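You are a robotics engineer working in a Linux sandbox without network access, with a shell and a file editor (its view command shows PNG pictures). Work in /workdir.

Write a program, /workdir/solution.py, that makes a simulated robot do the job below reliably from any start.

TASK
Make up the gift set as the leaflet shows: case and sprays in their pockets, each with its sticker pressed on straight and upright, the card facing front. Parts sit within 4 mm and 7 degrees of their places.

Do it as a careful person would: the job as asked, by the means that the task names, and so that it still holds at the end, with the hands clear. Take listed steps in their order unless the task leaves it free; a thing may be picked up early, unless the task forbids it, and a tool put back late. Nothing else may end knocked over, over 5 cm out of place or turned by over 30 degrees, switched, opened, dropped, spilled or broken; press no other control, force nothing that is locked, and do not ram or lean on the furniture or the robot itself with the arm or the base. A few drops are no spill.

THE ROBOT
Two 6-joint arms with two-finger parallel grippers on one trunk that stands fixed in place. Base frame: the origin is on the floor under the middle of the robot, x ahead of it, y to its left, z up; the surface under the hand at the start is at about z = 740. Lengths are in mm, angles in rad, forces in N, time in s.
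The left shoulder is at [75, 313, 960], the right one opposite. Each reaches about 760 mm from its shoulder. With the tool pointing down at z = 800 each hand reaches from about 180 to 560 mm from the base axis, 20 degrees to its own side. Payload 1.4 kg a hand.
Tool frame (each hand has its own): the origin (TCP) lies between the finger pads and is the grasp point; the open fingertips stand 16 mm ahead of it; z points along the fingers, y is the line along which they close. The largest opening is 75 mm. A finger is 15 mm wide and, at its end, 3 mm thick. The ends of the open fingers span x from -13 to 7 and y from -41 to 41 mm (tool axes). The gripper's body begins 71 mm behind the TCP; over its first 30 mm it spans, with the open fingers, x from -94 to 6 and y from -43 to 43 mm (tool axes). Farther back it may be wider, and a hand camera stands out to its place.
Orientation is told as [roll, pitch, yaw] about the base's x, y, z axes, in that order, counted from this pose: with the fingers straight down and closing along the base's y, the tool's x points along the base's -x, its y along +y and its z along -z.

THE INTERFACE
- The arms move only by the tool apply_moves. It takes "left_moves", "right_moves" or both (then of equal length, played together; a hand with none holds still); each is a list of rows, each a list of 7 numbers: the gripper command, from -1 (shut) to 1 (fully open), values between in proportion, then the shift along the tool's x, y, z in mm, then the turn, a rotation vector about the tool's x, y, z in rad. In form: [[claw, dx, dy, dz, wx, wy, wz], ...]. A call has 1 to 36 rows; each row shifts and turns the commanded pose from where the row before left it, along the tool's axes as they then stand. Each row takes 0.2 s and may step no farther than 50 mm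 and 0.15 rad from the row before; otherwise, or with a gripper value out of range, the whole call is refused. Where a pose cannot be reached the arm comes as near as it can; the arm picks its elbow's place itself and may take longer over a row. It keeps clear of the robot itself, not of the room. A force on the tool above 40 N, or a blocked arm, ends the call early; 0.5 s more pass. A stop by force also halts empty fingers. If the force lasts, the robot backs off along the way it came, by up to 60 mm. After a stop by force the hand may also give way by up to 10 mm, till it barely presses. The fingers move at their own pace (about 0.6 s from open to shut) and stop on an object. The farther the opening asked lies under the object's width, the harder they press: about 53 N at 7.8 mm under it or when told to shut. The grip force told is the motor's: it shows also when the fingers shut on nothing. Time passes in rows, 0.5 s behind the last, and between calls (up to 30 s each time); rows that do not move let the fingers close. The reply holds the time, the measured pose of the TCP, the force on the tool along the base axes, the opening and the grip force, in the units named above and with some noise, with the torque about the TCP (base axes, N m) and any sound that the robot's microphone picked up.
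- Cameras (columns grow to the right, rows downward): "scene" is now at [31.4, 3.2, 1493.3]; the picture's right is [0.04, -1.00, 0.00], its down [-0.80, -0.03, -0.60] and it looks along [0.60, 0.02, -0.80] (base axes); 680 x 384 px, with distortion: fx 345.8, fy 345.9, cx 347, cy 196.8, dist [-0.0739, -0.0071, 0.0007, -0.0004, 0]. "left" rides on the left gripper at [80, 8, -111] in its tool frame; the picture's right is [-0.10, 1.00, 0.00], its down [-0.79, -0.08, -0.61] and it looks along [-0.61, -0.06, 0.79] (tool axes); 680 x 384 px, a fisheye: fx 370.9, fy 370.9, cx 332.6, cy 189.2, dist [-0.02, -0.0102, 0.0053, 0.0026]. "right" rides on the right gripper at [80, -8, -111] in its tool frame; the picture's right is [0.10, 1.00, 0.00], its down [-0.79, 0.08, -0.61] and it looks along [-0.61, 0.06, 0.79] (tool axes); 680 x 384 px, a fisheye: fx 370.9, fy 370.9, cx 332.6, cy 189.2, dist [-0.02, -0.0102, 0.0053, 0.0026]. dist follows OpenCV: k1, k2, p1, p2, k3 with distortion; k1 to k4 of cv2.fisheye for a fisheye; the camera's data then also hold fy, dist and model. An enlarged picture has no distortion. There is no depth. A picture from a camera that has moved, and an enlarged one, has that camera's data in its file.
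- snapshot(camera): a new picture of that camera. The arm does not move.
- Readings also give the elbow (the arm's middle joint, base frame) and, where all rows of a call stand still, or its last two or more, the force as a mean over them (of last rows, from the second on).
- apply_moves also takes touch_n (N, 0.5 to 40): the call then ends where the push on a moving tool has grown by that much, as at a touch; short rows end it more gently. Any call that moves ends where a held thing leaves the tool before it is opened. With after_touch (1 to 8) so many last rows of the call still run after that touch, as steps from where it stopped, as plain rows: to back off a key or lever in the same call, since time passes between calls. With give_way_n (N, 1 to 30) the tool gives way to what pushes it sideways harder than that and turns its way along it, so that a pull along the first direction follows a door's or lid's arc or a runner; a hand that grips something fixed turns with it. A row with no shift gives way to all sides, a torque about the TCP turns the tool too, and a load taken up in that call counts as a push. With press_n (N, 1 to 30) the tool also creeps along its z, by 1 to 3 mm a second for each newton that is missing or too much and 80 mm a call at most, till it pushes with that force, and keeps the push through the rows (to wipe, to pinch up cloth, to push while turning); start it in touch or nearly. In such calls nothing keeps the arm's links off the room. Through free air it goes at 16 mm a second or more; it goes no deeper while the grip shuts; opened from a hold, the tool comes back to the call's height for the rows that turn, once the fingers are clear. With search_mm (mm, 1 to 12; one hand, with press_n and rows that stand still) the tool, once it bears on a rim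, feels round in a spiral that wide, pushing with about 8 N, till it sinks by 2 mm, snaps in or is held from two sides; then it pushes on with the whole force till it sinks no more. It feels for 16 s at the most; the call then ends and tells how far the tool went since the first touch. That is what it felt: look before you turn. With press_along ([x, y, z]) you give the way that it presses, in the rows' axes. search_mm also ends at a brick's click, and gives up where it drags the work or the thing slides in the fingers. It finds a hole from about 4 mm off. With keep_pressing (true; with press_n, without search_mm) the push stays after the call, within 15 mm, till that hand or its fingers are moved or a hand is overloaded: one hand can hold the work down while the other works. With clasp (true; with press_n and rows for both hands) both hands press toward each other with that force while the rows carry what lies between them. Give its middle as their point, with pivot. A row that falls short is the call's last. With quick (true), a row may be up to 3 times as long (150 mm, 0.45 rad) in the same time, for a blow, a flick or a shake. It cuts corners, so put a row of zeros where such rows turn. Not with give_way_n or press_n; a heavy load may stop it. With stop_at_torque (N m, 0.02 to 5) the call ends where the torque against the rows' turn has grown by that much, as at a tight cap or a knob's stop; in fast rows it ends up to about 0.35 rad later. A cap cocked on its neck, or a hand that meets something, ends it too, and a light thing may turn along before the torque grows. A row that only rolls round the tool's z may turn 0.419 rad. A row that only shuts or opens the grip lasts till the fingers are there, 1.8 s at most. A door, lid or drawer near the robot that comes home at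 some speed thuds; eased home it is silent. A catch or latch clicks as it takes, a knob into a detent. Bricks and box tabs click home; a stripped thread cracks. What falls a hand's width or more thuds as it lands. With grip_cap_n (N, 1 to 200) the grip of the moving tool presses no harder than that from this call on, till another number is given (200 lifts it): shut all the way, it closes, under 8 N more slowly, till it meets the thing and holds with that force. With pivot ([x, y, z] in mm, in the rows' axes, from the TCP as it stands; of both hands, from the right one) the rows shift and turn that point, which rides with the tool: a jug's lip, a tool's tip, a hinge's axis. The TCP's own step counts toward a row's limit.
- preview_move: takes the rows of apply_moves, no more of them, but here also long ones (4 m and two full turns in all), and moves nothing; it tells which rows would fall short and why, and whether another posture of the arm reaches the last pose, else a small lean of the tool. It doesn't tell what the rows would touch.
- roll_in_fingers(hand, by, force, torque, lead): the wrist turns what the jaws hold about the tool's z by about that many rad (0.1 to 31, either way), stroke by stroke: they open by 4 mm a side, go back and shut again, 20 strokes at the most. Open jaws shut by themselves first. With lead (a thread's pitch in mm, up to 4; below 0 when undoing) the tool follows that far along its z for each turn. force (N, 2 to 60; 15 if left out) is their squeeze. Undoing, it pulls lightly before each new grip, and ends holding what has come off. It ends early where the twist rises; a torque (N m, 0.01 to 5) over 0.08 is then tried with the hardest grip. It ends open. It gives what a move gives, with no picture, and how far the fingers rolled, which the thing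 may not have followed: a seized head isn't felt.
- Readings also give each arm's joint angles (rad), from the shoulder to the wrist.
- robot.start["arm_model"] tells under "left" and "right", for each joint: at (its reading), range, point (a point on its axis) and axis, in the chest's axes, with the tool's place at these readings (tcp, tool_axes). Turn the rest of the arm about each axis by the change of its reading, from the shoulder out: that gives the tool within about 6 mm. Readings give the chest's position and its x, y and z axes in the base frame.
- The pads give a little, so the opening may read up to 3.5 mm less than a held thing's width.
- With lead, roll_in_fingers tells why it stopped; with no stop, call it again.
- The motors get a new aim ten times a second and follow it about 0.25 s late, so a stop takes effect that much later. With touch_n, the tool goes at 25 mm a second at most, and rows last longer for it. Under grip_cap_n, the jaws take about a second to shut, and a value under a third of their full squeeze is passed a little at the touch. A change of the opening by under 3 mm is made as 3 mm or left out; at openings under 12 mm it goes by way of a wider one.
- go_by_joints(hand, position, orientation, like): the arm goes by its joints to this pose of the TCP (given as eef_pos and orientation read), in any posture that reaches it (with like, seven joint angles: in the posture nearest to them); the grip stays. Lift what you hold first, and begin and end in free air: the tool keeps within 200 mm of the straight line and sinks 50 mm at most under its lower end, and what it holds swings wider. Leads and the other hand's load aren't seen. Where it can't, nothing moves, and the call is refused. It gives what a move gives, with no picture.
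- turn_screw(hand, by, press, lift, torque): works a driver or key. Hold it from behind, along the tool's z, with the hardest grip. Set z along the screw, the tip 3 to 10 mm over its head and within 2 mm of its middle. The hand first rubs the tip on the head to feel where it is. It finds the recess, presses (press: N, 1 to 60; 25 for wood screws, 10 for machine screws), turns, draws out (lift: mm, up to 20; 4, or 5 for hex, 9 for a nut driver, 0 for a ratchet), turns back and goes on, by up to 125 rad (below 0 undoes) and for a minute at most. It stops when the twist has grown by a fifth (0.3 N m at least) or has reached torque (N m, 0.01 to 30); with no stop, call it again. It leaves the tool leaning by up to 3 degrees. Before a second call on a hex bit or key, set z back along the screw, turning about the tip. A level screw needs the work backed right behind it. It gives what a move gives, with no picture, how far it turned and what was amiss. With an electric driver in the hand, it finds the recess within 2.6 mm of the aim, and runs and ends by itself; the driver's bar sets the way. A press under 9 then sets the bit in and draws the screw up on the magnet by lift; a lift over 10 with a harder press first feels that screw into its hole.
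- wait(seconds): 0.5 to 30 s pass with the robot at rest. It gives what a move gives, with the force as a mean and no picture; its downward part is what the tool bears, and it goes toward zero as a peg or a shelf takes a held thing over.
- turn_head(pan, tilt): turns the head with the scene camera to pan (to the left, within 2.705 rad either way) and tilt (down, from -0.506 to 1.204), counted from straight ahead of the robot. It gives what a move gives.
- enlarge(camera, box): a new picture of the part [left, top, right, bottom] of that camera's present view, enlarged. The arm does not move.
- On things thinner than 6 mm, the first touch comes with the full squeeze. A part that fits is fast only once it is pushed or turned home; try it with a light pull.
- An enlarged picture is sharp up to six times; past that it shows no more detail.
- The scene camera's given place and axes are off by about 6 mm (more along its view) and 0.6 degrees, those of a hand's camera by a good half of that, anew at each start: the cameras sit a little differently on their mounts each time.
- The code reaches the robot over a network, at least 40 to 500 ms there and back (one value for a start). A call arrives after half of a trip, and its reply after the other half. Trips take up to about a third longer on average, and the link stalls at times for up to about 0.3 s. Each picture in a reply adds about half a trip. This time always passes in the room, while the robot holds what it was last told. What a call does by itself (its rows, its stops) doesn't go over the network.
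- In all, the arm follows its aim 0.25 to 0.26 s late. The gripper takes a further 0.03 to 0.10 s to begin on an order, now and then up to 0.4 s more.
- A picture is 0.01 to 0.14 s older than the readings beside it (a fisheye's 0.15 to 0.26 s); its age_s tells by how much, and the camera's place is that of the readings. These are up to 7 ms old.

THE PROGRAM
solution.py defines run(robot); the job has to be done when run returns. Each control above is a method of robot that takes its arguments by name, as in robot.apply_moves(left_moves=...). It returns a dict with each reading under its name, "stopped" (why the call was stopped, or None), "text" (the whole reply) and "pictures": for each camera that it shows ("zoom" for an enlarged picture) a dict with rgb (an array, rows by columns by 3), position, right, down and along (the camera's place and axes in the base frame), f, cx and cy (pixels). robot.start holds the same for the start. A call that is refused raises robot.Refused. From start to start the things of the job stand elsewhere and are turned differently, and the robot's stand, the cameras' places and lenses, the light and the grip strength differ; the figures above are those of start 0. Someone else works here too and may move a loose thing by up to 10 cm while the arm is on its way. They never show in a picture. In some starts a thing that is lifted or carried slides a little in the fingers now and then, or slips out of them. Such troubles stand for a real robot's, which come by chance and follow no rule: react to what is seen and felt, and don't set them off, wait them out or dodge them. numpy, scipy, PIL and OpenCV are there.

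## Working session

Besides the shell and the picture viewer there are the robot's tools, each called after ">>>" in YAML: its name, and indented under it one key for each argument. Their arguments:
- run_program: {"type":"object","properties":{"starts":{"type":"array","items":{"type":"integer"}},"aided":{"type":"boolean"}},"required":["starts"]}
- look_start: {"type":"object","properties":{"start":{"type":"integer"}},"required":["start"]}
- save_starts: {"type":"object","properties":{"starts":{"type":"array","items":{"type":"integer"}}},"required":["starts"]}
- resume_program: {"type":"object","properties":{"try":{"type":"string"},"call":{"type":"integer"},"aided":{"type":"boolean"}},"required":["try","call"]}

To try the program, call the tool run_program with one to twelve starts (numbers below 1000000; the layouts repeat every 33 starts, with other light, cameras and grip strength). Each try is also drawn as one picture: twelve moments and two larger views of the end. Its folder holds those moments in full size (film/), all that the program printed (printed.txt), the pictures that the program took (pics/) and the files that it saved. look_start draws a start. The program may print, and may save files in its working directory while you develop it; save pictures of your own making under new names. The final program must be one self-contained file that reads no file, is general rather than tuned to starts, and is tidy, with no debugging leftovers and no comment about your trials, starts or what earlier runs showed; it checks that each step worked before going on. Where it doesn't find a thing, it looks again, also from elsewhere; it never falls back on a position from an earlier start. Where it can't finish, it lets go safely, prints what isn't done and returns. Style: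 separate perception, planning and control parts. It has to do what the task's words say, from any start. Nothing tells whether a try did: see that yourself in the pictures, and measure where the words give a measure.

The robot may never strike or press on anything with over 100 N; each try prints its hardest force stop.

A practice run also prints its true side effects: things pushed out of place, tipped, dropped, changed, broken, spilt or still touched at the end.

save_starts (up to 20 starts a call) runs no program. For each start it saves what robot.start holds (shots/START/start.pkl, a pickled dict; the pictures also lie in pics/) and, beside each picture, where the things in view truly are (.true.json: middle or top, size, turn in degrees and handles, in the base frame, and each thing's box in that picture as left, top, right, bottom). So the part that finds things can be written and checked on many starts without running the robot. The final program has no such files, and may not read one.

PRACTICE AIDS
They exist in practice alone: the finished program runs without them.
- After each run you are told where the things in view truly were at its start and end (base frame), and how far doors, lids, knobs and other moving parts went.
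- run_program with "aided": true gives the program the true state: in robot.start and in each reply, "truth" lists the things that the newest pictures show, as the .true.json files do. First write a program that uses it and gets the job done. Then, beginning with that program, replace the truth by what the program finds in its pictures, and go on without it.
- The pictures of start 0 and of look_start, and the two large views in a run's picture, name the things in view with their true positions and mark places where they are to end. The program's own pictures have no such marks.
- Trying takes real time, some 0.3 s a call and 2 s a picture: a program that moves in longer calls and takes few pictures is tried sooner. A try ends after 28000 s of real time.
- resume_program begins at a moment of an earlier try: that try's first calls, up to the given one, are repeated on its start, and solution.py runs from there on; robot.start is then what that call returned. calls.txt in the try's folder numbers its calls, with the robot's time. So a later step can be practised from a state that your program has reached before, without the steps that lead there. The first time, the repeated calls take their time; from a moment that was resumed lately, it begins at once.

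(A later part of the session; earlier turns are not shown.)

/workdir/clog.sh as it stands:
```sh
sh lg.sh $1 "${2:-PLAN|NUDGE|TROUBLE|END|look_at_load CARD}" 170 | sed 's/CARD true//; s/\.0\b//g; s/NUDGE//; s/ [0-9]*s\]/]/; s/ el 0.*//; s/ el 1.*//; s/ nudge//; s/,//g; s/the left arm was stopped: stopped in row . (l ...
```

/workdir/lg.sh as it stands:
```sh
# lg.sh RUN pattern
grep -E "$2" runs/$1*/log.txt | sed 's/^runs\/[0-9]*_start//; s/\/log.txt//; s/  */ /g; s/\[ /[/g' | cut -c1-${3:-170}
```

```bash
cd /workdir; for s in 6 14 9 5 10 13; do sh clog.sh 057_start$s 'PLAN|TROUBLE|END|NUDGE' | awk '!(/grip/ && last==substr($0,index($0,"grip"),32)){print} {last=substr($0,index($0,"grip"),32)}' | head -16; sh clog.sh 057_start$s 'look_at_load CARD' | head -1 | sed 's/.*tip in/tip in/'; done
```

```text
[45] PLAN lean 52 skew 24 tip [11.8 38.4 88.9]
[63]  grip  [629 239 811] yaw 0 tilt 1 tip [639. 276.7 836. ] gap 20.7 N 2.7
[67]  play  [626 238 817] yaw 0 tilt 4 tip [637.1 277. 847.4] gap 17.4 N 6
[70]  play  [627 238 819] yaw 0 tilt 4 tip [635.1 276.7 848.5] gap 17.8 N 7
[73]  play  [627 238 825] yaw 1 tilt 4 tip [636.5 277.4 854.8] gap 17.8 N 5.6
[76]  play  [627 238 827] yaw 1 tilt 5 tip [637.5 277.2 859.3] gap 17.4 N 4.2
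[78] TROUBLE the left arm was stopped: stopped in row 10 (left hand): the held thing left the tool
[79]  play  [653 241 820] yaw 22 tilt 11 tip [641.4 279.3 872.4] gap 12.6 N 0.1
[82]  play  [649 240 819] yaw 22 tilt 14 tip [634.1 278.7 854.8] gap 12.6 N 0.1
[84]  grip  [653 242 820] yaw 24 tilt 12 tip [633.8 278.9 855.1] gap 0.4 N 49.7
[86]  grip  [654 242 820] yaw 24 tilt 12 tip [633.4 278.9 853.7] gap 0.4 N 50.1
[88]  play  [639 242 838] yaw 24 tilt 11 tip [619. 278.1 872.8] gap 0.4 N 50.3
[107] END  [562 -45 814] yaw 0 tilt 0
tip in card [-0.9 46. 90.4]
[42] PLAN lean 31 skew 28 tip [8.6 38. 88.7]
[60]  grip  [626 340 811] yaw 0 tilt 5 tip [631. 374.3 831.3] gap 25.2 N 7.2
[62]  grip  [625 339 811] yaw 0 tilt 5 tip [630.8 374. 831.2] gap 25.2 N 5.9
[64]  play  [627 339 825] yaw 1 tilt 3 tip [632.6 377.6 850.4] gap 24.6 N 3
[66] TROUBLE the held thing left the tool
[67]  play  [644 357 765] yaw 13 tilt 108 tip [643.7 380.6 870.6] gap 18 N 0.1
[70]  play  [644 357 765] yaw 13 tilt 108 tip [624.5 378. 845.5] gap 18 N 0.1
[72]  grip  [644 357 765] yaw 13 tilt 108 tip [623.5 377.6 843.9] gap 0 N 0
[76]  play  [644 357 765] yaw 13 tilt 108 tip [613.9 377.4 874.3] gap 0 N 0
[77] TROUBLE the card is not seen in the fingers
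[91] TROUBLE the card was not found
[103] TROUBLE the card was not found
[105] END  [644 357 765] yaw 13 tilt 108
[42] PLAN lean 37 skew 26 tip [9.1 38. 88.7]
[59]  grip  [627 289 811] yaw 0 tilt 4 tip [632.6 327.9 832.9] gap 22.1 N 5.3
[63]  play  [626 286 817] yaw 0 tilt 6 tip [629.9 325.5 848.4] gap 18.1 N 4.6
[66]  play  [626 287 821] yaw 0 tilt 6 tip [631.1 326. 853.1] gap 18.9 N 5.7
[69]  play  [627 288 827] yaw 1 tilt 6 tip [631.6 326.2 860.5] gap 18.9 N 5.5
[72]  play  [628 288 831] yaw 2 tilt 7 tip [632.5 326.7 867.4] gap 18.6 N 4.1
[75]  play  [628 289 835] yaw 10 tilt 12 tip [632.6 326.6 870.6] gap 18.1 N 1.9
[77] TROUBLE the held thing left the tool
[78]  play  [615 306 822] yaw 14 tilt 11 tip [615.5 324.4 864.8] gap 15.7 N 0.1
[80]  grip  [615 306 821] yaw 21 tilt 13 tip [614.6 323.7 866.1] gap 5.4 N 11
[80] TROUBLE the card does not come out of its stand
[94] TROUBLE the card was not found
[106] TROUBLE the card was not found
[108] END  [647 303 764] yaw 7 tilt 109
[42] PLAN lean 40 skew 20 tip [7.5 37.2 88.5]
[59]  grip  [630 239 811] yaw 0 tilt 0 tip [632.6 276.6 836.5] gap 18 N 5.7
[63]  play  [629 239 823] yaw 0 tilt 2 tip [630.1 275.8 851.9] gap 15.8 N 4
[66]  play  [630 239 827] yaw 2 tilt 3 tip [631.1 276.9 857.2] gap 16.2 N 5.4
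[68] TROUBLE the held thing left the tool
[69]  play  [642 252 826] yaw 14 tilt 9 tip [639.9 278.4 873.1] gap 11.2 N 0.1
[72]  play  [635 250 827] yaw 15 tilt 2 tip [623.9 279.3 848.1] gap 11.2 N 0
[74]  grip  [641 252 828] yaw 19 tilt 7 tip [624.3 279.8 849.2] gap 0.7 N 23.4
[78]  play  [629 250 852] yaw 19 tilt 5 tip [613.5 277.2 874.3] gap 0.7 N 23.4
[100] END  [566 -45 814] yaw 0 tilt 4
tip in card [-1.6 29.5 83.1]
[42] PLAN lean 31 skew 28 tip [8.6 38. 88.7]
[60]  grip  [626 339 811] yaw 0 tilt 5 tip [635. 375.5 834. ] gap 24 N 4.4
[64]  play  [626 339 819] yaw 0 tilt 4 tip [634.9 376.7 848.8] gap 22.8 N 4.2
[67]  play  [627 339 827] yaw 1 tilt 4 tip [636.4 377.4 858.1] gap 22.8 N 3.8
[69] TROUBLE the held thing left the tool
[70]  play  [643 353 824] yaw 31 tilt 19 tip [645.3 380. 876.1] gap 17.5 N 0.1
[73]  play  [638 352 826] yaw 36 tilt 14 tip [629.6 378.9 850. ] gap 17.5 N 0
[75]  grip  [645 350 824] yaw 27 tilt 11 tip [628. 377.9 851.2] gap 0.3 N 60.1
[79]  play  [633 350 848] yaw 27 tilt 10 tip [617.5 378.2 876.1] gap 0.3 N 59.9
[104] END  [563 56 814] yaw 1 tilt 0
tip in card [2. 34.9 87.2]
[42] PLAN lean 34 skew 22 tip [7.3 37.3 88.5]
[58]  grip  [627 289 811] yaw 0 tilt 4 tip [630.4 326.7 831.5] gap 17.7 N 3.7
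[61] TROUBLE the left arm was stopped: stopped in row 12 (left hand): the held thing left the tool
[62]  play  [652 296 826] yaw 26 tilt 9 tip [641.2 330. 861.8] gap 10 N 0.4
[65]  play  [650 286 824] yaw 27 tilt 12 tip [624. 326.8 847.3] gap 10 N 0.1
[67]  grip  [648 289 820] yaw 22 tilt 13 tip [626.5 327.9 847.8] gap 0.7 N 41.8
[69]  grip  [647 289 821] yaw 22 tilt 12 tip [626.5 328. 847.8] gap 0.7 N 41.7
[71]  play  [629 287 847] yaw 21 tilt 11 tip [609.8 326.1 874.3] gap 0.7 N 42.2
[91] END  [562 4 814] yaw 0 tilt 0
tip in card [0.3 45.1 82.5]
```

```bash
cd /workdir && wc -l src/*.py && cat src/64_plan_card.py src/78_card.py
```

```text
   11 src/00_head.py
   95 src/10_geometry.py
   51 src/20_models.py
  183 src/30_fit.py
  125 src/35_things.py
  129 src/40_cameras.py
  230 src/45_scene.py
  293 src/50_arm.py
  183 src/60_plan.py
   68 src/62_plan_sticker.py
   39 src/64_plan_card.py
  275 src/70_job.py
  157 src/75_sticker.py
  111 src/78_card.py
   33 src/90_run.py
 1983 total


# ---------------------------------------------------------------------------
# Planning: how to grip the card
# ---------------------------------------------------------------------------

CARD_BITE = 34.0
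CARD_SQUEEZE = 4.0
CARD_LIFT = 40.0
CARD_CORNER = np.array([0, -CARD_WIDTH / 2, 0])
SWING_AXIS = rotation(X * rad(20)) @ Z


def card_grasp(lean, skew=0.0):
    """The tool's pose in the card's frame when it leans to the left and pinches the top edge.
    A skew turns it out of the card's plane, so that the wrist comes nearer to the robot."""
    tip = np.array([0, 36.0, CARD_HEIGHT - CARD_BITE])
    middle = tip + [0, CARD_BITE * np.tan(rad(lean)) / 2 + 3, CARD_BITE / 2]
    square = tip_pose(tip - middle, axes_from(rotation(-X * rad(lean)) @ -Z, -X))
    return make_pose(middle, rotation(SWING_AXIS * rad(skew))) @ square


def plan_card(arm, scene):
    """The grasp in which to carry the card, and the one in which to draw it out of its stand.

    The stand is too far away to hold the fingers square to the card. Fingers that are askew touch it
    at two points. These are put in line with its lower right corner: then only that corner bears on
    the stand, on one side, and cannot wedge. Once out, the card swings into line with the fingers."""
    plans = []
    for lean in range(31, 53, 3):
        grasp = card_grasp(lean)
        cost = lean / 10 + strain(arm, [shifted(scene.slot(), Z * 45) @ grasp, scene.slot() @ card_grasp(lean + 4)])
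        for skew in range(18, 41, 2) if np.isfinite(cost) else []:
            first = card_grasp(lean, skew)
            plans.append((cost + skew / 8 + strain(arm, [shifted(scene.card, Z * CARD_LIFT) @ first]), grasp, first))
    cost, grasp, first = min(plans, key=lambda plan: plan[0], default=(np.inf, None, None))
    if not np.isfinite(cost):
        raise Trouble("the card is out of reach")
    return grasp, first


class CardStep:
    """Takes the card out of its stand with the left hand, and sets it into the slot of the box."""

    def __init__(self, workplace):
        self.workplace, self.scene, self.arm = workplace, workplace.scene, workplace.left
        self.camera = workplace.cameras[self.arm]
        self.aim = "the card in its slot"
        self.held = None

    def do(self):
        attempt(self.fetch, self.let_go, 3)
        attempt(self.insert, self.lift, 4)
        self.let_go()
        self.scene.card = self.scene.slot()
        self.workplace.rest(self.arm)
        if not self.is_done():
            raise Trouble("the card does not sit in its slot")

    def is_done(self):
        corners = transform(self.scene.slot(), CARD_PIECES[0].corners)
        return self.scene.card_is_in_slot([self.workplace.head.look(corners, 20)])

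    def give_up(self):
        self.let_go()

    def fetch(self):
        self.workplace.survey()
        self.workplace.search(self.scene.search_card, "card", [(30, 290), (30, 200)])
        grasp, first = plan_card(self.arm, self.scene)
        self.workplace.watch_from_side()
        tool = flat_pose(self.scene.card[:3, 3], yaw_of(self.scene.card)) @ first
        self.approach(tool)
        self.draw_out(tool)
        self.take_up(tool)
        self.held = inverse(grasp)
        self.look_at_load([self.workplace.head], 3.0)

    def approach(self, tool):
        """Brings the open fingers around the card's top edge."""
        self.workplace.travel(self.arm, shifted(tool, [-10, 0, CARD_BITE + 25]))
        self.arm.grip(54)
        for height in (CARD_BITE + 5, 10, 0):
            view = self.workplace.look(self.camera, transform(self.scene.card, CARD_TOP), 30)
            self.camera.fit_landmark(view, CARD_PIECES, self.scene.card, BAR_TOP_Z + 2)
            self.arm.move(shifted(tool, Z * height), 6.0)
        if not self.arm.settle(tool, (3.0, 3.0, 3.0), 3) and self.arm.miss(tool, (6.0, 7.0, 6.0), 4.0) > 1:
            raise Trouble("the fingers do not get around the card")

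    def draw_out(self, tool):
        """Lifts the card in a light grip till it begins to swing. The fingers stay open enough
        for it to come to rest on top of the stand."""
        self.arm.grip(0, CARD_SQUEEZE)
        self.arm.grip(self.arm.gap - 7, CARD_SQUEEZE)
        lead = self.arm.lead_for(X * CARD_SQUEEZE / 4, self.arm.joints, transform(self.scene.card, CARD_CORNER))
        for height in range(20, int(CARD_LIFT) + 1, 5):
            with suppress(Trouble):
                self.arm.move(shifted(tool, Z * height), 3.0, lead)
            view = self.workplace.look(self.workplace.head, transform(self.scene.card, CARD_PIECES[0].corners), 50)
            if not self.scene.card_is_in_line(view, self.arm.pose[2, 3] - tool[2, 3]):
                break

    def take_up(self, tool):
        """Takes a deep bite of the card that stands loose between the fingers, and lifts it."""
        with suppress(Trouble):
            self.arm.move(shifted(tool, [-10, 0, 10]), 4.0)
        for force in (12.0, 200.0):
            with suppress(Trouble):
                self.arm.grip(0, force)
            if self.arm.gap > 4:
                raise Trouble("the card does not come out of its stand")
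        self.arm.move(shifted(tool, [-20, 0, 40]), 5.0)

    def look_at_load(self, cameras, doubt=1.0):
        """Finds how the card hangs in the fingers."""
        pose, tip = self.arm.pose @ self.held, transform(self.arm.pose, Z * TIP)
        views = [self.workplace.look(camera, transform(pose, CARD_PIECES[0].corners), 20) for camera in cameras]
        for spread in (doubt, 3 * doubt):
            freedom = [*freedom_of(np.array([1.5, 2, 2]) * spread, (0, 0, spread), pose[:3, :3]),
                       *(turn_about(axis * rad(spread), tip, pose[:3, 3]) for axis in pose[:3, :2].T)]
            fit = fit_outline(views, CARD_PIECES, pose, freedom)
            if trusted(fit, 0.5):
                self.held = inverse(self.arm.pose) @ fit.pose
                return
        raise Trouble("the card is not seen in the fingers")

    def tool_for(self, height):
        """The tool's pose with the card's lower edge so high above the top of the box."""
        return shifted(self.scene.slot(), Z * (SLOT_DEPTH + height)) @ inverse(self.held)

    def insert(self):
        self.scene.card = None
        load = transform(self.held, fill([CARD_PIECES[0].corners]))
        self.workplace.travel(self.arm, self.tool_for(28), load=load, speed=15.0)
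        cameras = [self.workplace.head, self.workplace.cameras[self.workplace.right]]
        for height in (12, 5, 4):
            self.look_at_load(cameras)
            self.arm.move(self.tool_for(height), 5.0)
        self.arm.settle(self.tool_for(4), (1.0, 1.0, 2.0), 5)
        for depth in (7, SLOT_DEPTH + 3):
            self.arm.move(self.tool_for(-depth), 2.5)
            if self.arm.pose[2, 3] - self.tool_for(-min(depth, SLOT_DEPTH))[2, 3] > 3.5:
                raise Trouble("the card does not go into its slot")

    def lift(self):
        self.arm.move(self.tool_for(20), 3.0)

    def let_go(self):
        self.arm.grip(34)
        self.arm.move(shifted(self.arm.pose, [-5, 0, CARD_BITE + 8]), 6.0)
```

```bash
cd /workdir && cat src/50_arm.py && cat exp_card.py dev.py
```

```text
# ---------------------------------------------------------------------------
# Control: kinematics, what the readings miss, and moving an arm
# ---------------------------------------------------------------------------

class Trouble(Exception):
    """A step did not work."""


class Chain:
    """The kinematics of one arm."""

    USED = [0, 1, 3, 4, 5, 6]
    POSTURES = [[0.0, 0.7, 1.7, 0.7, 1.57, 0.0], [0.4, 1.0, 1.5, 0.0, 1.57, 1.5], [0.4, 1.0, 1.5, 0.0, 1.57, -1.5]]
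    LEAST_ELBOW = 0.35

    def __init__(self, model, chest):
        self.home = np.array(model["at"])[self.USED]
        self.low, self.high = np.array(model["range"])[self.USED].T
        self.low[2] = max(self.low[2], self.LEAST_ELBOW)
        self.points = np.array(model["point"])[self.USED] + chest
        self.axes = np.array([unit(axis) for axis in np.array(model["axis"])[self.USED]])
        axes = Rotation.from_matrix(np.array(model["tool_axes"]).T).as_matrix()
        self.tool = make_pose(np.array(model["tcp"]) + chest, axes)

    def frames(self, joints):
        """The tool's pose, and a point and the direction of each joint's axis."""
        turned, shift = np.eye(3), np.zeros(3)
        points, axes = np.empty((6, 3)), np.empty((6, 3))
        for i, angle in enumerate(joints - self.home):
            points[i], axes[i] = turned @ self.points[i] + shift, turned @ self.axes[i]
            turned = turned @ rotation(self.axes[i] * angle)
            shift = points[i] - turned @ self.points[i]
        return make_pose(shift, turned) @ self.tool, points, axes

    def pose(self, joints):
        return self.frames(joints)[0]

    def jacobian(self, joints, point=None):
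        pose, points, axes = self.frames(joints)
        return np.vstack([np.cross(axes, (pose[:3, 3] if point is None else point) - points).T, axes.T])

    def follow(self, pose, joints, rounds=40):
        """The joint angles for a pose, found from nearby ones, and the miss in mm."""
        weights = np.array([1, 1, 1, 200, 200, 200.0])
        for _ in range(rounds):
            now, points, axes = self.frames(joints)
            turn = cv2.Rodrigues(pose[:3, :3] @ now[:3, :3].T)[0].ravel()
            miss = np.concatenate([pose[:3, 3] - now[:3, 3], turn]) * weights
            if norm(miss) < 0.03:
                break
            jacobian = np.vstack([np.cross(axes, now[:3, 3] - points).T, axes.T]) * weights[:, None]
            step = np.linalg.solve(jacobian.T @ jacobian + 25 * np.eye(6), jacobian.T @ miss)
            joints = np.clip(joints + step * min(1, 0.4 / np.abs(step).max()), self.low, self.high)
        return joints, norm(miss)

    def solve(self, pose):
        """The joint angles for a pose, or None if it is out of reach."""
        for posture in self.POSTURES:
            joints, miss = self.follow(pose, np.array(posture), 25)
            if miss < 0.5:
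                return joints
        return None

    def leeway(self, joints):
        return min((joints - self.low).min(), (self.high - joints).min())

    def loads(self, joints):
        """The torque of the arm's own weight on each joint, less its usual value (N m)."""
        pose, points, axes = self.frames(joints)
        places = np.vstack([points[2:], transform(pose, [-35, 0, -85])])
        masses = np.array([1.3, 0.65, 0.4, 0.4, 0.7])
        torques = [axes[i] @ np.cross(masses[max(i - 1, 0):] @ (places[max(i - 1, 0):] - points[i]), -Z)
                   for i in range(6)]
        return np.array(torques) * 0.00981 - [0, 9.0, 5.8, 0.8, 0, 0]


class Calibration:
    """A Kalman filter for how the true arm differs from its readings: by an offset, a play
    and a sag in each joint, a rest that changes as the joint moves, and a shift of the whole."""

    OFFSET, PLAY, SAG, REST, SHIFT = slice(0, 6), slice(6, 12), slice(12, 18), slice(18, 24), slice(24, 27)
    USUAL_PLAY = np.array([5.0, 1.0, 1.0, 2.5, 2.7, 5.0]) * 1e-3
    REST_SPREAD = np.array([2.5, 2.0, 2.5, 4.0, 4.0, 4.0]) * 1e-3

    def __init__(self, chain):
        self.chain = chain
        self.state = np.zeros(27)
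        self.state[self.PLAY] = self.USUAL_PLAY
        self.state[self.SAG] = np.array([0, 0.7, 0.7, 7, 7, 0]) * 1e-3
        spread = np.concatenate([np.array([15, 15, 15, 32, 32, 32, 2, 0.7, 0.7, 1.5, 1, 3, 0.1, 0.7, 1.5, 4, 8, 0.1]) * 1e-3,
                                 self.REST_SPREAD, [9.0, 7.0, 1.0]])
        self.covariance = np.diag(spread ** 2)
        self.flank = np.zeros(6)

    def moved(self, change):
        self.flank = np.clip(self.flank + change / np.maximum(self.state[self.PLAY], 1e-3), -1, 1)
        kept = np.ones(27)
        kept[self.REST] = np.exp(-np.maximum(np.abs(change) - 0.001, 0) / 0.4)
        self.state *= kept
        self.covariance *= np.outer(kept, kept)
        self.covariance[self.REST, self.REST] += np.diag((1 - kept[self.REST] ** 2) * self.REST_SPREAD ** 2)

    def effects(self, joints, flank):
        """The matrix that turns the state into joint errors."""
        return np.hstack([np.eye(6), -np.diag(flank), np.diag(self.chain.loads(joints)), np.eye(6), np.zeros((6, 3))])

    def true_joints(self, joints):
        return joints + self.effects(joints, self.flank) @ self.state

    def pose(self, joints):
        return shifted(self.chain.pose(self.true_joints(joints)), self.state[self.SHIFT])

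    def reach(self, pose):
        """The readings at which the tool has about this pose, or None if it is out of reach."""
        goal = self.chain.solve(shifted(pose, -self.state[self.SHIFT]))
        return None if goal is None else goal - self.effects(goal, np.zeros(6)) @ self.state

    def joints_for(self, pose, joints):
        """The readings at which the tool truly has the pose, coming from the given ones."""
        now = self.true_joints(joints)
        pose = shifted(pose, -self.state[self.SHIFT])
        goal, miss = self.chain.follow(pose, now)
        if miss > 3:
            goal = self.chain.solve(pose)
        if goal is None:
            raise Trouble("a pose is out of reach")
        flank = np.where(np.abs(goal - now) > 0.0015, np.sign(goal - now), self.flank)
        return goal - self.effects(goal, flank) @ self.state

    def sensitivity(self, joints, point):
        """How the state moves the hand, as a twist about the point."""
        point = point - self.state[self.SHIFT]
        matrix = self.chain.jacobian(self.true_joints(joints), point) @ self.effects(joints, self.flank)
        matrix[:3, self.SHIFT] = np.eye(3)
        return matrix

    def doubt(self, joints, point):
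        """The covariance of the hand's pose, as a twist about the point."""
        matrix = self.sensitivity(joints, point)
        return matrix @ self.covariance @ matrix.T + np.diag([0.2] * 3 + [0.002] * 3) ** 2

    def correct(self, joints, point, twist, covariance):
        """Takes in a fit that began from `doubt` and found the hand off by this twist."""
        doubt = self.doubt(joints, point)
        gain = self.covariance @ self.sensitivity(joints, point).T @ np.linalg.inv(doubt)
        self.state += gain @ twist
        self.covariance -= gain @ (doubt - covariance) @ gain.T


class Arm:
    """Moves one arm to true poses, allowing for the friction in its joints."""

    FRICTION = np.array([6.0, 15.5, 10.0, 9.0, 9.0, 8.0]) * 1e-3
    DROOP = np.array([0.0, -1.5, -1.5, 0.0, 0.0, 0.0]) * 1e-3
    STIFFNESS = np.array([85.0, 85.0, 85.0, 10.0, 10.0, 10.0])

    def __init__(self, robot, side):
        self.robot, self.side = robot, side
        self.sign = 1 if side == "left" else -1
        self.chain = Chain(robot.start["arm_model"][side], np.array(robot.start["chest position"]))
        self.calibration = Calibration(self.chain)
        self.joints = None
        self.note(robot.start)
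        self.command, self.adrift = self.read_pose, True
        self.claw = 1.0

    @property
    def pose(self):
        return self.calibration.pose(self.joints)

    def note(self, reply):
        """Takes the readings out of a reply."""
        axes = Rotation.from_euler("xyz", reply[self.side + "_orientation"]).as_matrix() @ TOOL_DOWN
        angles = np.array(reply[self.side + "_joint angles"])[Chain.USED]
        self.note_pose(make_pose(reply[self.side + "_eef_pos"], axes), angles)
        self.gap = reply[self.side + "_finger_gap"]
        self.force = np.array(reply[self.side + "_ft_force"])

    def note_pose(self, pose, near=None):
        joints = self.chain.follow(pose, self.joints if near is None else near, 4)[0]
        if self.joints is not None:
            self.calibration.moved(joints - self.joints)
        self.read_pose, self.joints = pose, joints

    def go_by_joints(self, joints):
        """Goes to these joint angles by the robot's own means, after which its command is known exactly."""
        pose = self.chain.pose(joints)
        position = pose[:3, 3].round(1)
        angles = Rotation.from_matrix(pose[:3, :3] @ TOOL_DOWN).as_euler("xyz").round(3)
        try:
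            self.note(self.robot.go_by_joints(hand=self.side, position=position.tolist(), orientation=angles.tolist(),
                                              like=np.insert(joints, 2, 0).round(3).tolist()))
        except self.robot.Refused:
            return
        self.command = make_pose(position, Rotation.from_euler("xyz", angles).as_matrix() @ TOOL_DOWN)
        self.adrift = False

    def rows_to(self, pose):
        """Rows that take the command to a pose, rounded as the robot rounds them."""
        begin, rows = self.command, []
        twist = difference(pose, begin)
        count = 1 + int(max(norm(twist[:3]) / 45, norm(twist[3:]) / 0.14))
        for done in range(1, count + 1):
            step = inverse(self.command) @ displaced(begin, twist * done / count)
            shift, turn = step[:3, 3].round(1), rotation_vector(step[:3, :3]).round(3)
            rows.append([self.claw, *shift.tolist(), *turn.tolist()])
            self.command = self.command @ make_pose(shift, rotation(turn))
        return rows

    def send(self, commands, **options):
        """Plays commanded poses, one a row."""
        rows = [row for pose in commands for row in self.rows_to(pose)]
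        for first in range(0, len(rows), 36):
            reply = self.robot.apply_moves(**{self.side + "_moves": rows[first:first + 36]}, **options)
            self.note(reply)
            if reply["stopped"] or "out of reach" in reply["text"]:
                self.command, self.adrift = self.read_pose, True
                raise Trouble(f"the {self.side} arm was stopped: {reply['stopped'] or 'it cannot go there'}")

    def play(self, path, extra=0.0):
        """Follows joint angles, each joint's aim leading it by what its friction takes."""
        way, commands = np.zeros(6), []
        for before, joints, more in zip([self.joints, *path], path, np.broadcast_to(extra, np.shape(path))):
            way = np.clip(way + (joints - before) / 0.002, -1, 1)
            aim = joints + way * self.FRICTION + self.DROOP + more
            commands.append(self.chain.pose(np.clip(aim, self.chain.low, self.chain.high)))
        self.send(commands)

    def paces(self, start, goal, speed):
        """The shares of the way to a goal, row by row, with a gentle start and end; speed in mm a row."""
        twist = difference(self.chain.pose(goal), self.chain.pose(start))
        length = max(norm(twist[:3]), 120 * norm(twist[3:]), 100 * np.abs(goal - start).max())
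        count = 1 + int(1.2 * length / speed)
        shares = np.arange(1, count + 1) / count
        return 0.5 * shares + 0.25 * (1 - np.cos(np.pi * shares))

    def swing(self, pose, speed=25.0):
        """Goes to a pose by the joints, through free air."""
        if self.adrift:
            self.go_by_joints(self.joints)
        goal = self.calibration.joints_for(pose, self.joints)
        self.play([self.joints + (goal - self.joints) * share for share in self.paces(self.joints, goal, speed)])

    def straight_path(self, stops, speed):
        """Joint angles, row by row, along straight lines through some poses."""
        path = [self.joints]
        for stop in stops:
            start, begin = path[-1], self.chain.pose(path[-1])
            goal = self.calibration.joints_for(stop, start)
            twist = difference(self.chain.pose(goal), begin)
            path += [self.chain.follow(displaced(begin, twist * share), start + (goal - start) * share, 6)[0]
                     for share in self.paces(start, goal, speed)]
        return path[1:]

    def move(self, pose, speed=12.0, extra=0.0, by_way_of=()):
        """Goes to a pose in straight lines. Returns by how much each joint fell short."""
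        path = self.straight_path([*by_way_of, pose], speed)
        self.play(path, extra)
        return path[-1] - self.joints

    def nudge(self, shift):
        """Shifts the command, keeping the push that the arm has built up."""
        self.send([shifted(self.command, shift)])

    def lead_for(self, force, joints, point):
        """How far the aim of each joint has to lead it for the hand to exert a force at a point."""
        return self.chain.jacobian(joints, point)[:3].T @ force / 1000 / self.STIFFNESS

    def push(self, pose, force, by_way_of=()):
        """Goes to a pose at which the fingertips touch something, and exerts a force (N) on it."""
        path = self.straight_path([*by_way_of, pose], 6.0)
        lead = self.lead_for(force, path[-1], transform(self.chain.pose(path[-1]), Z * TIP))
        shares = [0.0] * len(path) + [0.1, 0.25, 0.5, 0.75, 1.0, 1.0]
        self.play(path + path[-1:] * 6, np.outer(shares, lead))

    def miss(self, pose, tolerance, degrees=1.0):
        """The distance from a pose as a share of the tolerance (mm along x, y, z, and an angle)."""
        twist = difference(pose, self.pose)
        return max(norm(twist[:3] / tolerance), norm(twist[3:]) / rad(degrees), abs(twist[5]) / rad(0.6 * degrees))

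    def settle(self, pose, tolerance=(1.0, 1.0, 1.5), tries=8):
        """Corrects the pose till it is within the tolerance. Returns whether it is."""
        extra = np.zeros(6)
        for _ in range(tries):
            if self.miss(pose, tolerance) <= 1:
                break
            extra = np.clip(extra + 0.3 * self.move(pose, 5.0, extra), -0.015, 0.015)
        return self.miss(pose, tolerance) <= 1

    def grip(self, opening, force=200.0):
        """Sets the fingers' opening in mm, and the most they may press."""
        self.claw = float(np.clip(2 * opening / FULL_OPENING - 1, -1, 1))
        self.send([self.command] * 3, grip_cap_n=force)
_s=Arm.send
def _s2(s,c,**o):
    try: _s(s,c,**o)
    finally:
        S=getattr(Dev,'S',0);names=[sys._getframe(k).f_code.co_name for k in range(1,6)]
        if S and s.side=='left' and ('draw_out' in names or 'take_up' in names):
            N=Dev.robot.last['left_finger_force']
            S.workplace.head.look(transform(S.scene.card,CARD_PIECES[0].corners),50)
            off=S.scene.box[:3,3]-[500,round((S.scene.box[1,3]-8)/50)*50+5,772]
            log('NUDGE',names[0],tcard(S),'tip',(transform(s.pose,Z*TIP)-off).round(1),'gap',s.gap,'N',N,'el %.2f'%s.joints[2])
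Arm.send=_s2
_pc=plan_card
def plan_card(a,s):
    g,f=_pc(a,s);log('PLAN lean %.0f skew %.0f'%(np.degrees(np.arccos(-g[2,2])),np.degrees(norm(difference(f,g)[3:]))),'tip',transform(f,Z*TIP).round(1));return g,f
def run(robot):
    global CARD_SQUEEZE;CARD_SQUEEZE=3.0 if int(os.getcwd().split("_start")[1].split("_")[0]) in(6,14,9) else 5.0
    robot=Spy(robot);W=Workplace(robot);W.prepare();S=Dev.S=CardStep(W);checkpoint('card',W)
    carry_out(S);log('END',tcard(S))
# ---- dev hooks (not part of the final program)
import pickle,os,time,sys
np.set_printoptions(precision=2,suppress=True,linewidth=200)
class Dev: n=0;calls=0;t=0;robot=None;tag=''
def log(*a):
    with open('log.txt','a') as f: print('[%d %.0fs]'%(Dev.calls,Dev.t),*a,file=f)
def fmt(T): return '%s rpy%s'%(T[:3,3].round(1),np.degrees(Rotation.from_matrix(T[:3,:3]).as_euler('xyz')).round(1))
def tw(e): return '%s %sdeg'%(e[:3].round(1),np.degrees(e[3:]).round(1))
class Spy:
    def __init__(s,r): s._r=r;s.start=r.start;s.Refused=r.Refused;Dev.robot=s;s.truth={}
    def __getattr__(s,k):
        def f(**kw):
            Dev.calls+=1;r=getattr(s._r,k)(**kw);Dev.t=r.get('time_s',Dev.t);s.last=r
            for t in r.get('truth') or []: s.truth[t['name']]=t
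            if r.get('stopped'): log('STOPPED',k,r['stopped'])
            extra=[l for l in r['text'].split('\n') if not l.startswith(('left_','right_','chest','head pan','time_s')) and 'joints allow' not in l and 'times; it has' not in l and l!='taken']
            if extra: log('TEXT',extra)
            return r
        return f
_vi=View.__init__
def _view_init(s,p,pose,gains=None):
    _vi(s,p,pose,gains);Dev.n+=1;s.n=Dev.n
    cv2.imwrite('v%03d.png'%Dev.n,np.asarray(p['rgb'])[...,::-1])
    
    pickle.dump(dict(f=p['f'],cx=p['cx'],cy=p['cy'],pose=pose,gains=gains,truth=dict(Dev.robot.truth)),open('v%03d.pkl'%Dev.n,'wb'))
View.__init__=_view_init
_fo=fit_outline
def fit_outline(views,pieces,pose,freedom,spacing=2.0,floor=-np.inf):
    F=_fo(views,pieces,pose,freedom,spacing,floor);Dev.k=getattr(Dev,'k',0)+1
    if sys._getframe(2).f_code.co_name=='<genexpr>': Dev.k-=1;return F
    log(' fit',Dev.k,sys._getframe(1).f_code.co_name,'v',[v.n for v in views],'sup %.2f seen %.2f'%(F.support,F.seen),'d',tw(difference(F.pose,pose)),'->',fmt(F.pose))
    pickle.dump(dict(views=[(v.n,v.pose,v.hidden) for v in views],pieces=[(p.corners,getattr(p.test,'__name__',''),p.solid) for p in pieces],pose=pose,freedom=freedom,spacing=spacing,floor=floor,fit=tuple(F)),open('f%03d.pkl'%Dev.k,'wb'))
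    return F
class _P(pickle.Pickler):
    def persistent_id(s,o):
        for i,t in enumerate(PARTS+STICKERS):
            if o is t: return 'T:%d'%i
        return 'robot' if isinstance(o,Spy) else ('G:'+o.__name__ if (isinstance(o,type) or callable(o)) and getattr(o,'__name__',None) in globals() and globals()[o.__name__] is o and getattr(o,'__module__','')==__name__ else None)
class _U(pickle.Unpickler):
    def persistent_load(s,i): return Dev.robot if i=='robot' else (PARTS+STICKERS)[int(i[2:])] if i[0]=='T' else globals()[i[2:]]
def checkpoint(name,obj):
    _P(open('cp_%s.pkl'%name,'wb')).dump((Dev.calls,obj));log('CHECKPOINT',name,'call',Dev.calls)
def restore(run,name):
    Dev.calls,obj=_U(open('/workdir/runs/%s/cp_%s.pkl'%(run,name),'rb')).load();return obj
_move=Arm.move
def _move2(s,pose,speed=12.0,extra=0.0,by_way_of=()):
    p0=s.pose;r=_move(s,pose,speed,extra,by_way_of);by=sys._getframe(1).f_code.co_name
    with open('moves.txt','a') as f: print(Dev.calls,s.side[0],by,'to',pose[:3,3].round(1),'len %.1f'%norm(pose[:3,3]-p0[:3,3]),'err',tw(difference(s.pose,pose)),'F',s.force,'gap',s.gap,file=f)
    return r
Arm.move=_move2

_ti=Trouble.__init__
def _t_init(s,*a): _ti(s,*a);sys._getframe(1).f_code.co_name!='do' and log('TROUBLE',*a)
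Trouble.__init__=_t_init
def tpose(name):
    t=[v for k,v in Dev.robot.truth.items() if name in k]
    if not t: return np.eye(4),0
    t=t[0];return flat_pose(t['centre'],rad(t['yaw']+90))@make_pose([0,7.5*('spray' in t['name']),0]),t['tilt']
def vs(W,name,pose):
    """believed pose against truth, both in the box frame"""
    if not Dev.robot.truth: return ''
    B=tpose('gift box')[0] if any('gift box' in k for k in Dev.robot.truth) else make_pose([500,265+tpose('navy')[0][1,3],760])
    T,tilt=tpose(name);T=inverse(shifted(B,[0,0,12]))@T;P=inverse(W.scene.box)@pose
    return 'TRUE %s yaw %.0f tilt %s | believed %s'%(T[:3,3].round(1),np.degrees(yaw_of(T)),tilt,fmt(P))
def trace(cls,name,after=None):
    f=getattr(cls,name)
    def g(s,*a,**k):
        log('>',cls.__name__,name);r=f(s,*a,**k)
        if after: log('  ',name,after(s,r))
        return r
    setattr(cls,name,g)
_key=lambda s:s.part.name.split()[0]+(' mask' if s.part is CASE else ' pocket')
trace(PartStep,'refit',lambda s,r:vs(s,_key(s),s.place))
trace(PartStep,'look_at_load',lambda s,r:vs(s,_key(s),s.arm.pose@s.held)+' held '+fmt(s.held))
trace(PartStep,'approach',lambda s,r:fmt(r.grasp)+' goal '+fmt(r.goal))
for n in('put','let_go','recover'): trace(PartStep,n)
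def vsk(s,pose): return vs(s,s.sticker.name,pose)+' part '+vs(s,s.sticker.part.name.split()[0]+(' mask' if s.sticker.part is CASE else ' pocket'),s.scene.places[s.sticker.part.name]).split('|')[0]
trace(StickerStep,'fit',lambda s,r:vsk(s,r)+' goal '+fmt(inverse(s.scene.box)@s.goal))
_fls=Scene.fit_laid_sticker
def _fls2(s,st,views):
    r=_fls(s,st,views);T,tilt=tpose(st.name);P=tpose(st.part.name.split()[0]+(' mask' if st.part is CASE else ' pocket'))[0]
    log('   LAID',st.name,'off',r is not None and tw(r),'TRUE off',(inverse(P)@T)[:3,3].round(1)-[st.middle,0,st.part.size[2]/2],'yaw %.0f tilt'%np.degrees(yaw_of(inverse(P)@T)),tilt);return r
Scene.fit_laid_sticker=_fls2
for n in('plan','peel','bring','line_up','release','press'): trace(StickerStep,n)
_play=Arm.play
def _play2(s,path,extra=0.0):
    j0=s.joints;_play(s,path,extra);e=difference(s.read_pose,s.chain.pose(path[-1]))
    if norm(e[:3])>20 or norm(e[3:])>.06:
        log('SHORT',s.side,tw(e),'from',j0,'to',path[-1],'got',s.joints,'rows',len(path))
Arm.play=_play2
Arm.adrift=False
_send=Arm.send
def _send2(s,commands,**o):
    _send(s,commands,**o);r=Dev.robot.last
    with open('stiff.pkl','ab') as f: pickle.dump((s.side,s.command,s.joints,r[s.side+'_ft_force'],r[s.side+'_ft_torque'],sys._getframe(3).f_code.co_name),f)
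Arm.send=_send2

def tcard(s):
    t=[v for k,v in Dev.robot.truth.items() if 'card' in k]
    return 'CARD true %s yaw %s tilt %s'%(t[0]['centre'],t[0]['yaw']+90,t[0]['tilt']) if t else ''
def bcard(s,P): 
    off=s.scene.box[:3,3]-[500,round((s.scene.box[1,3]-8)/50)*50+5,772]
    return ' bel %s %s'%((transform(P,Z*61)-off).round(1),fmt(P).split('rpy')[1])
trace(CardStep,'look_at_load',lambda s,r:tcard(s)+bcard(s,s.arm.pose@s.held)+' tip in card '+str(transform(inverse(s.held),Z*TIP).round(1)))
for n in('approach','draw_out','insert','lift','let_go'): trace(CardStep,n)
```

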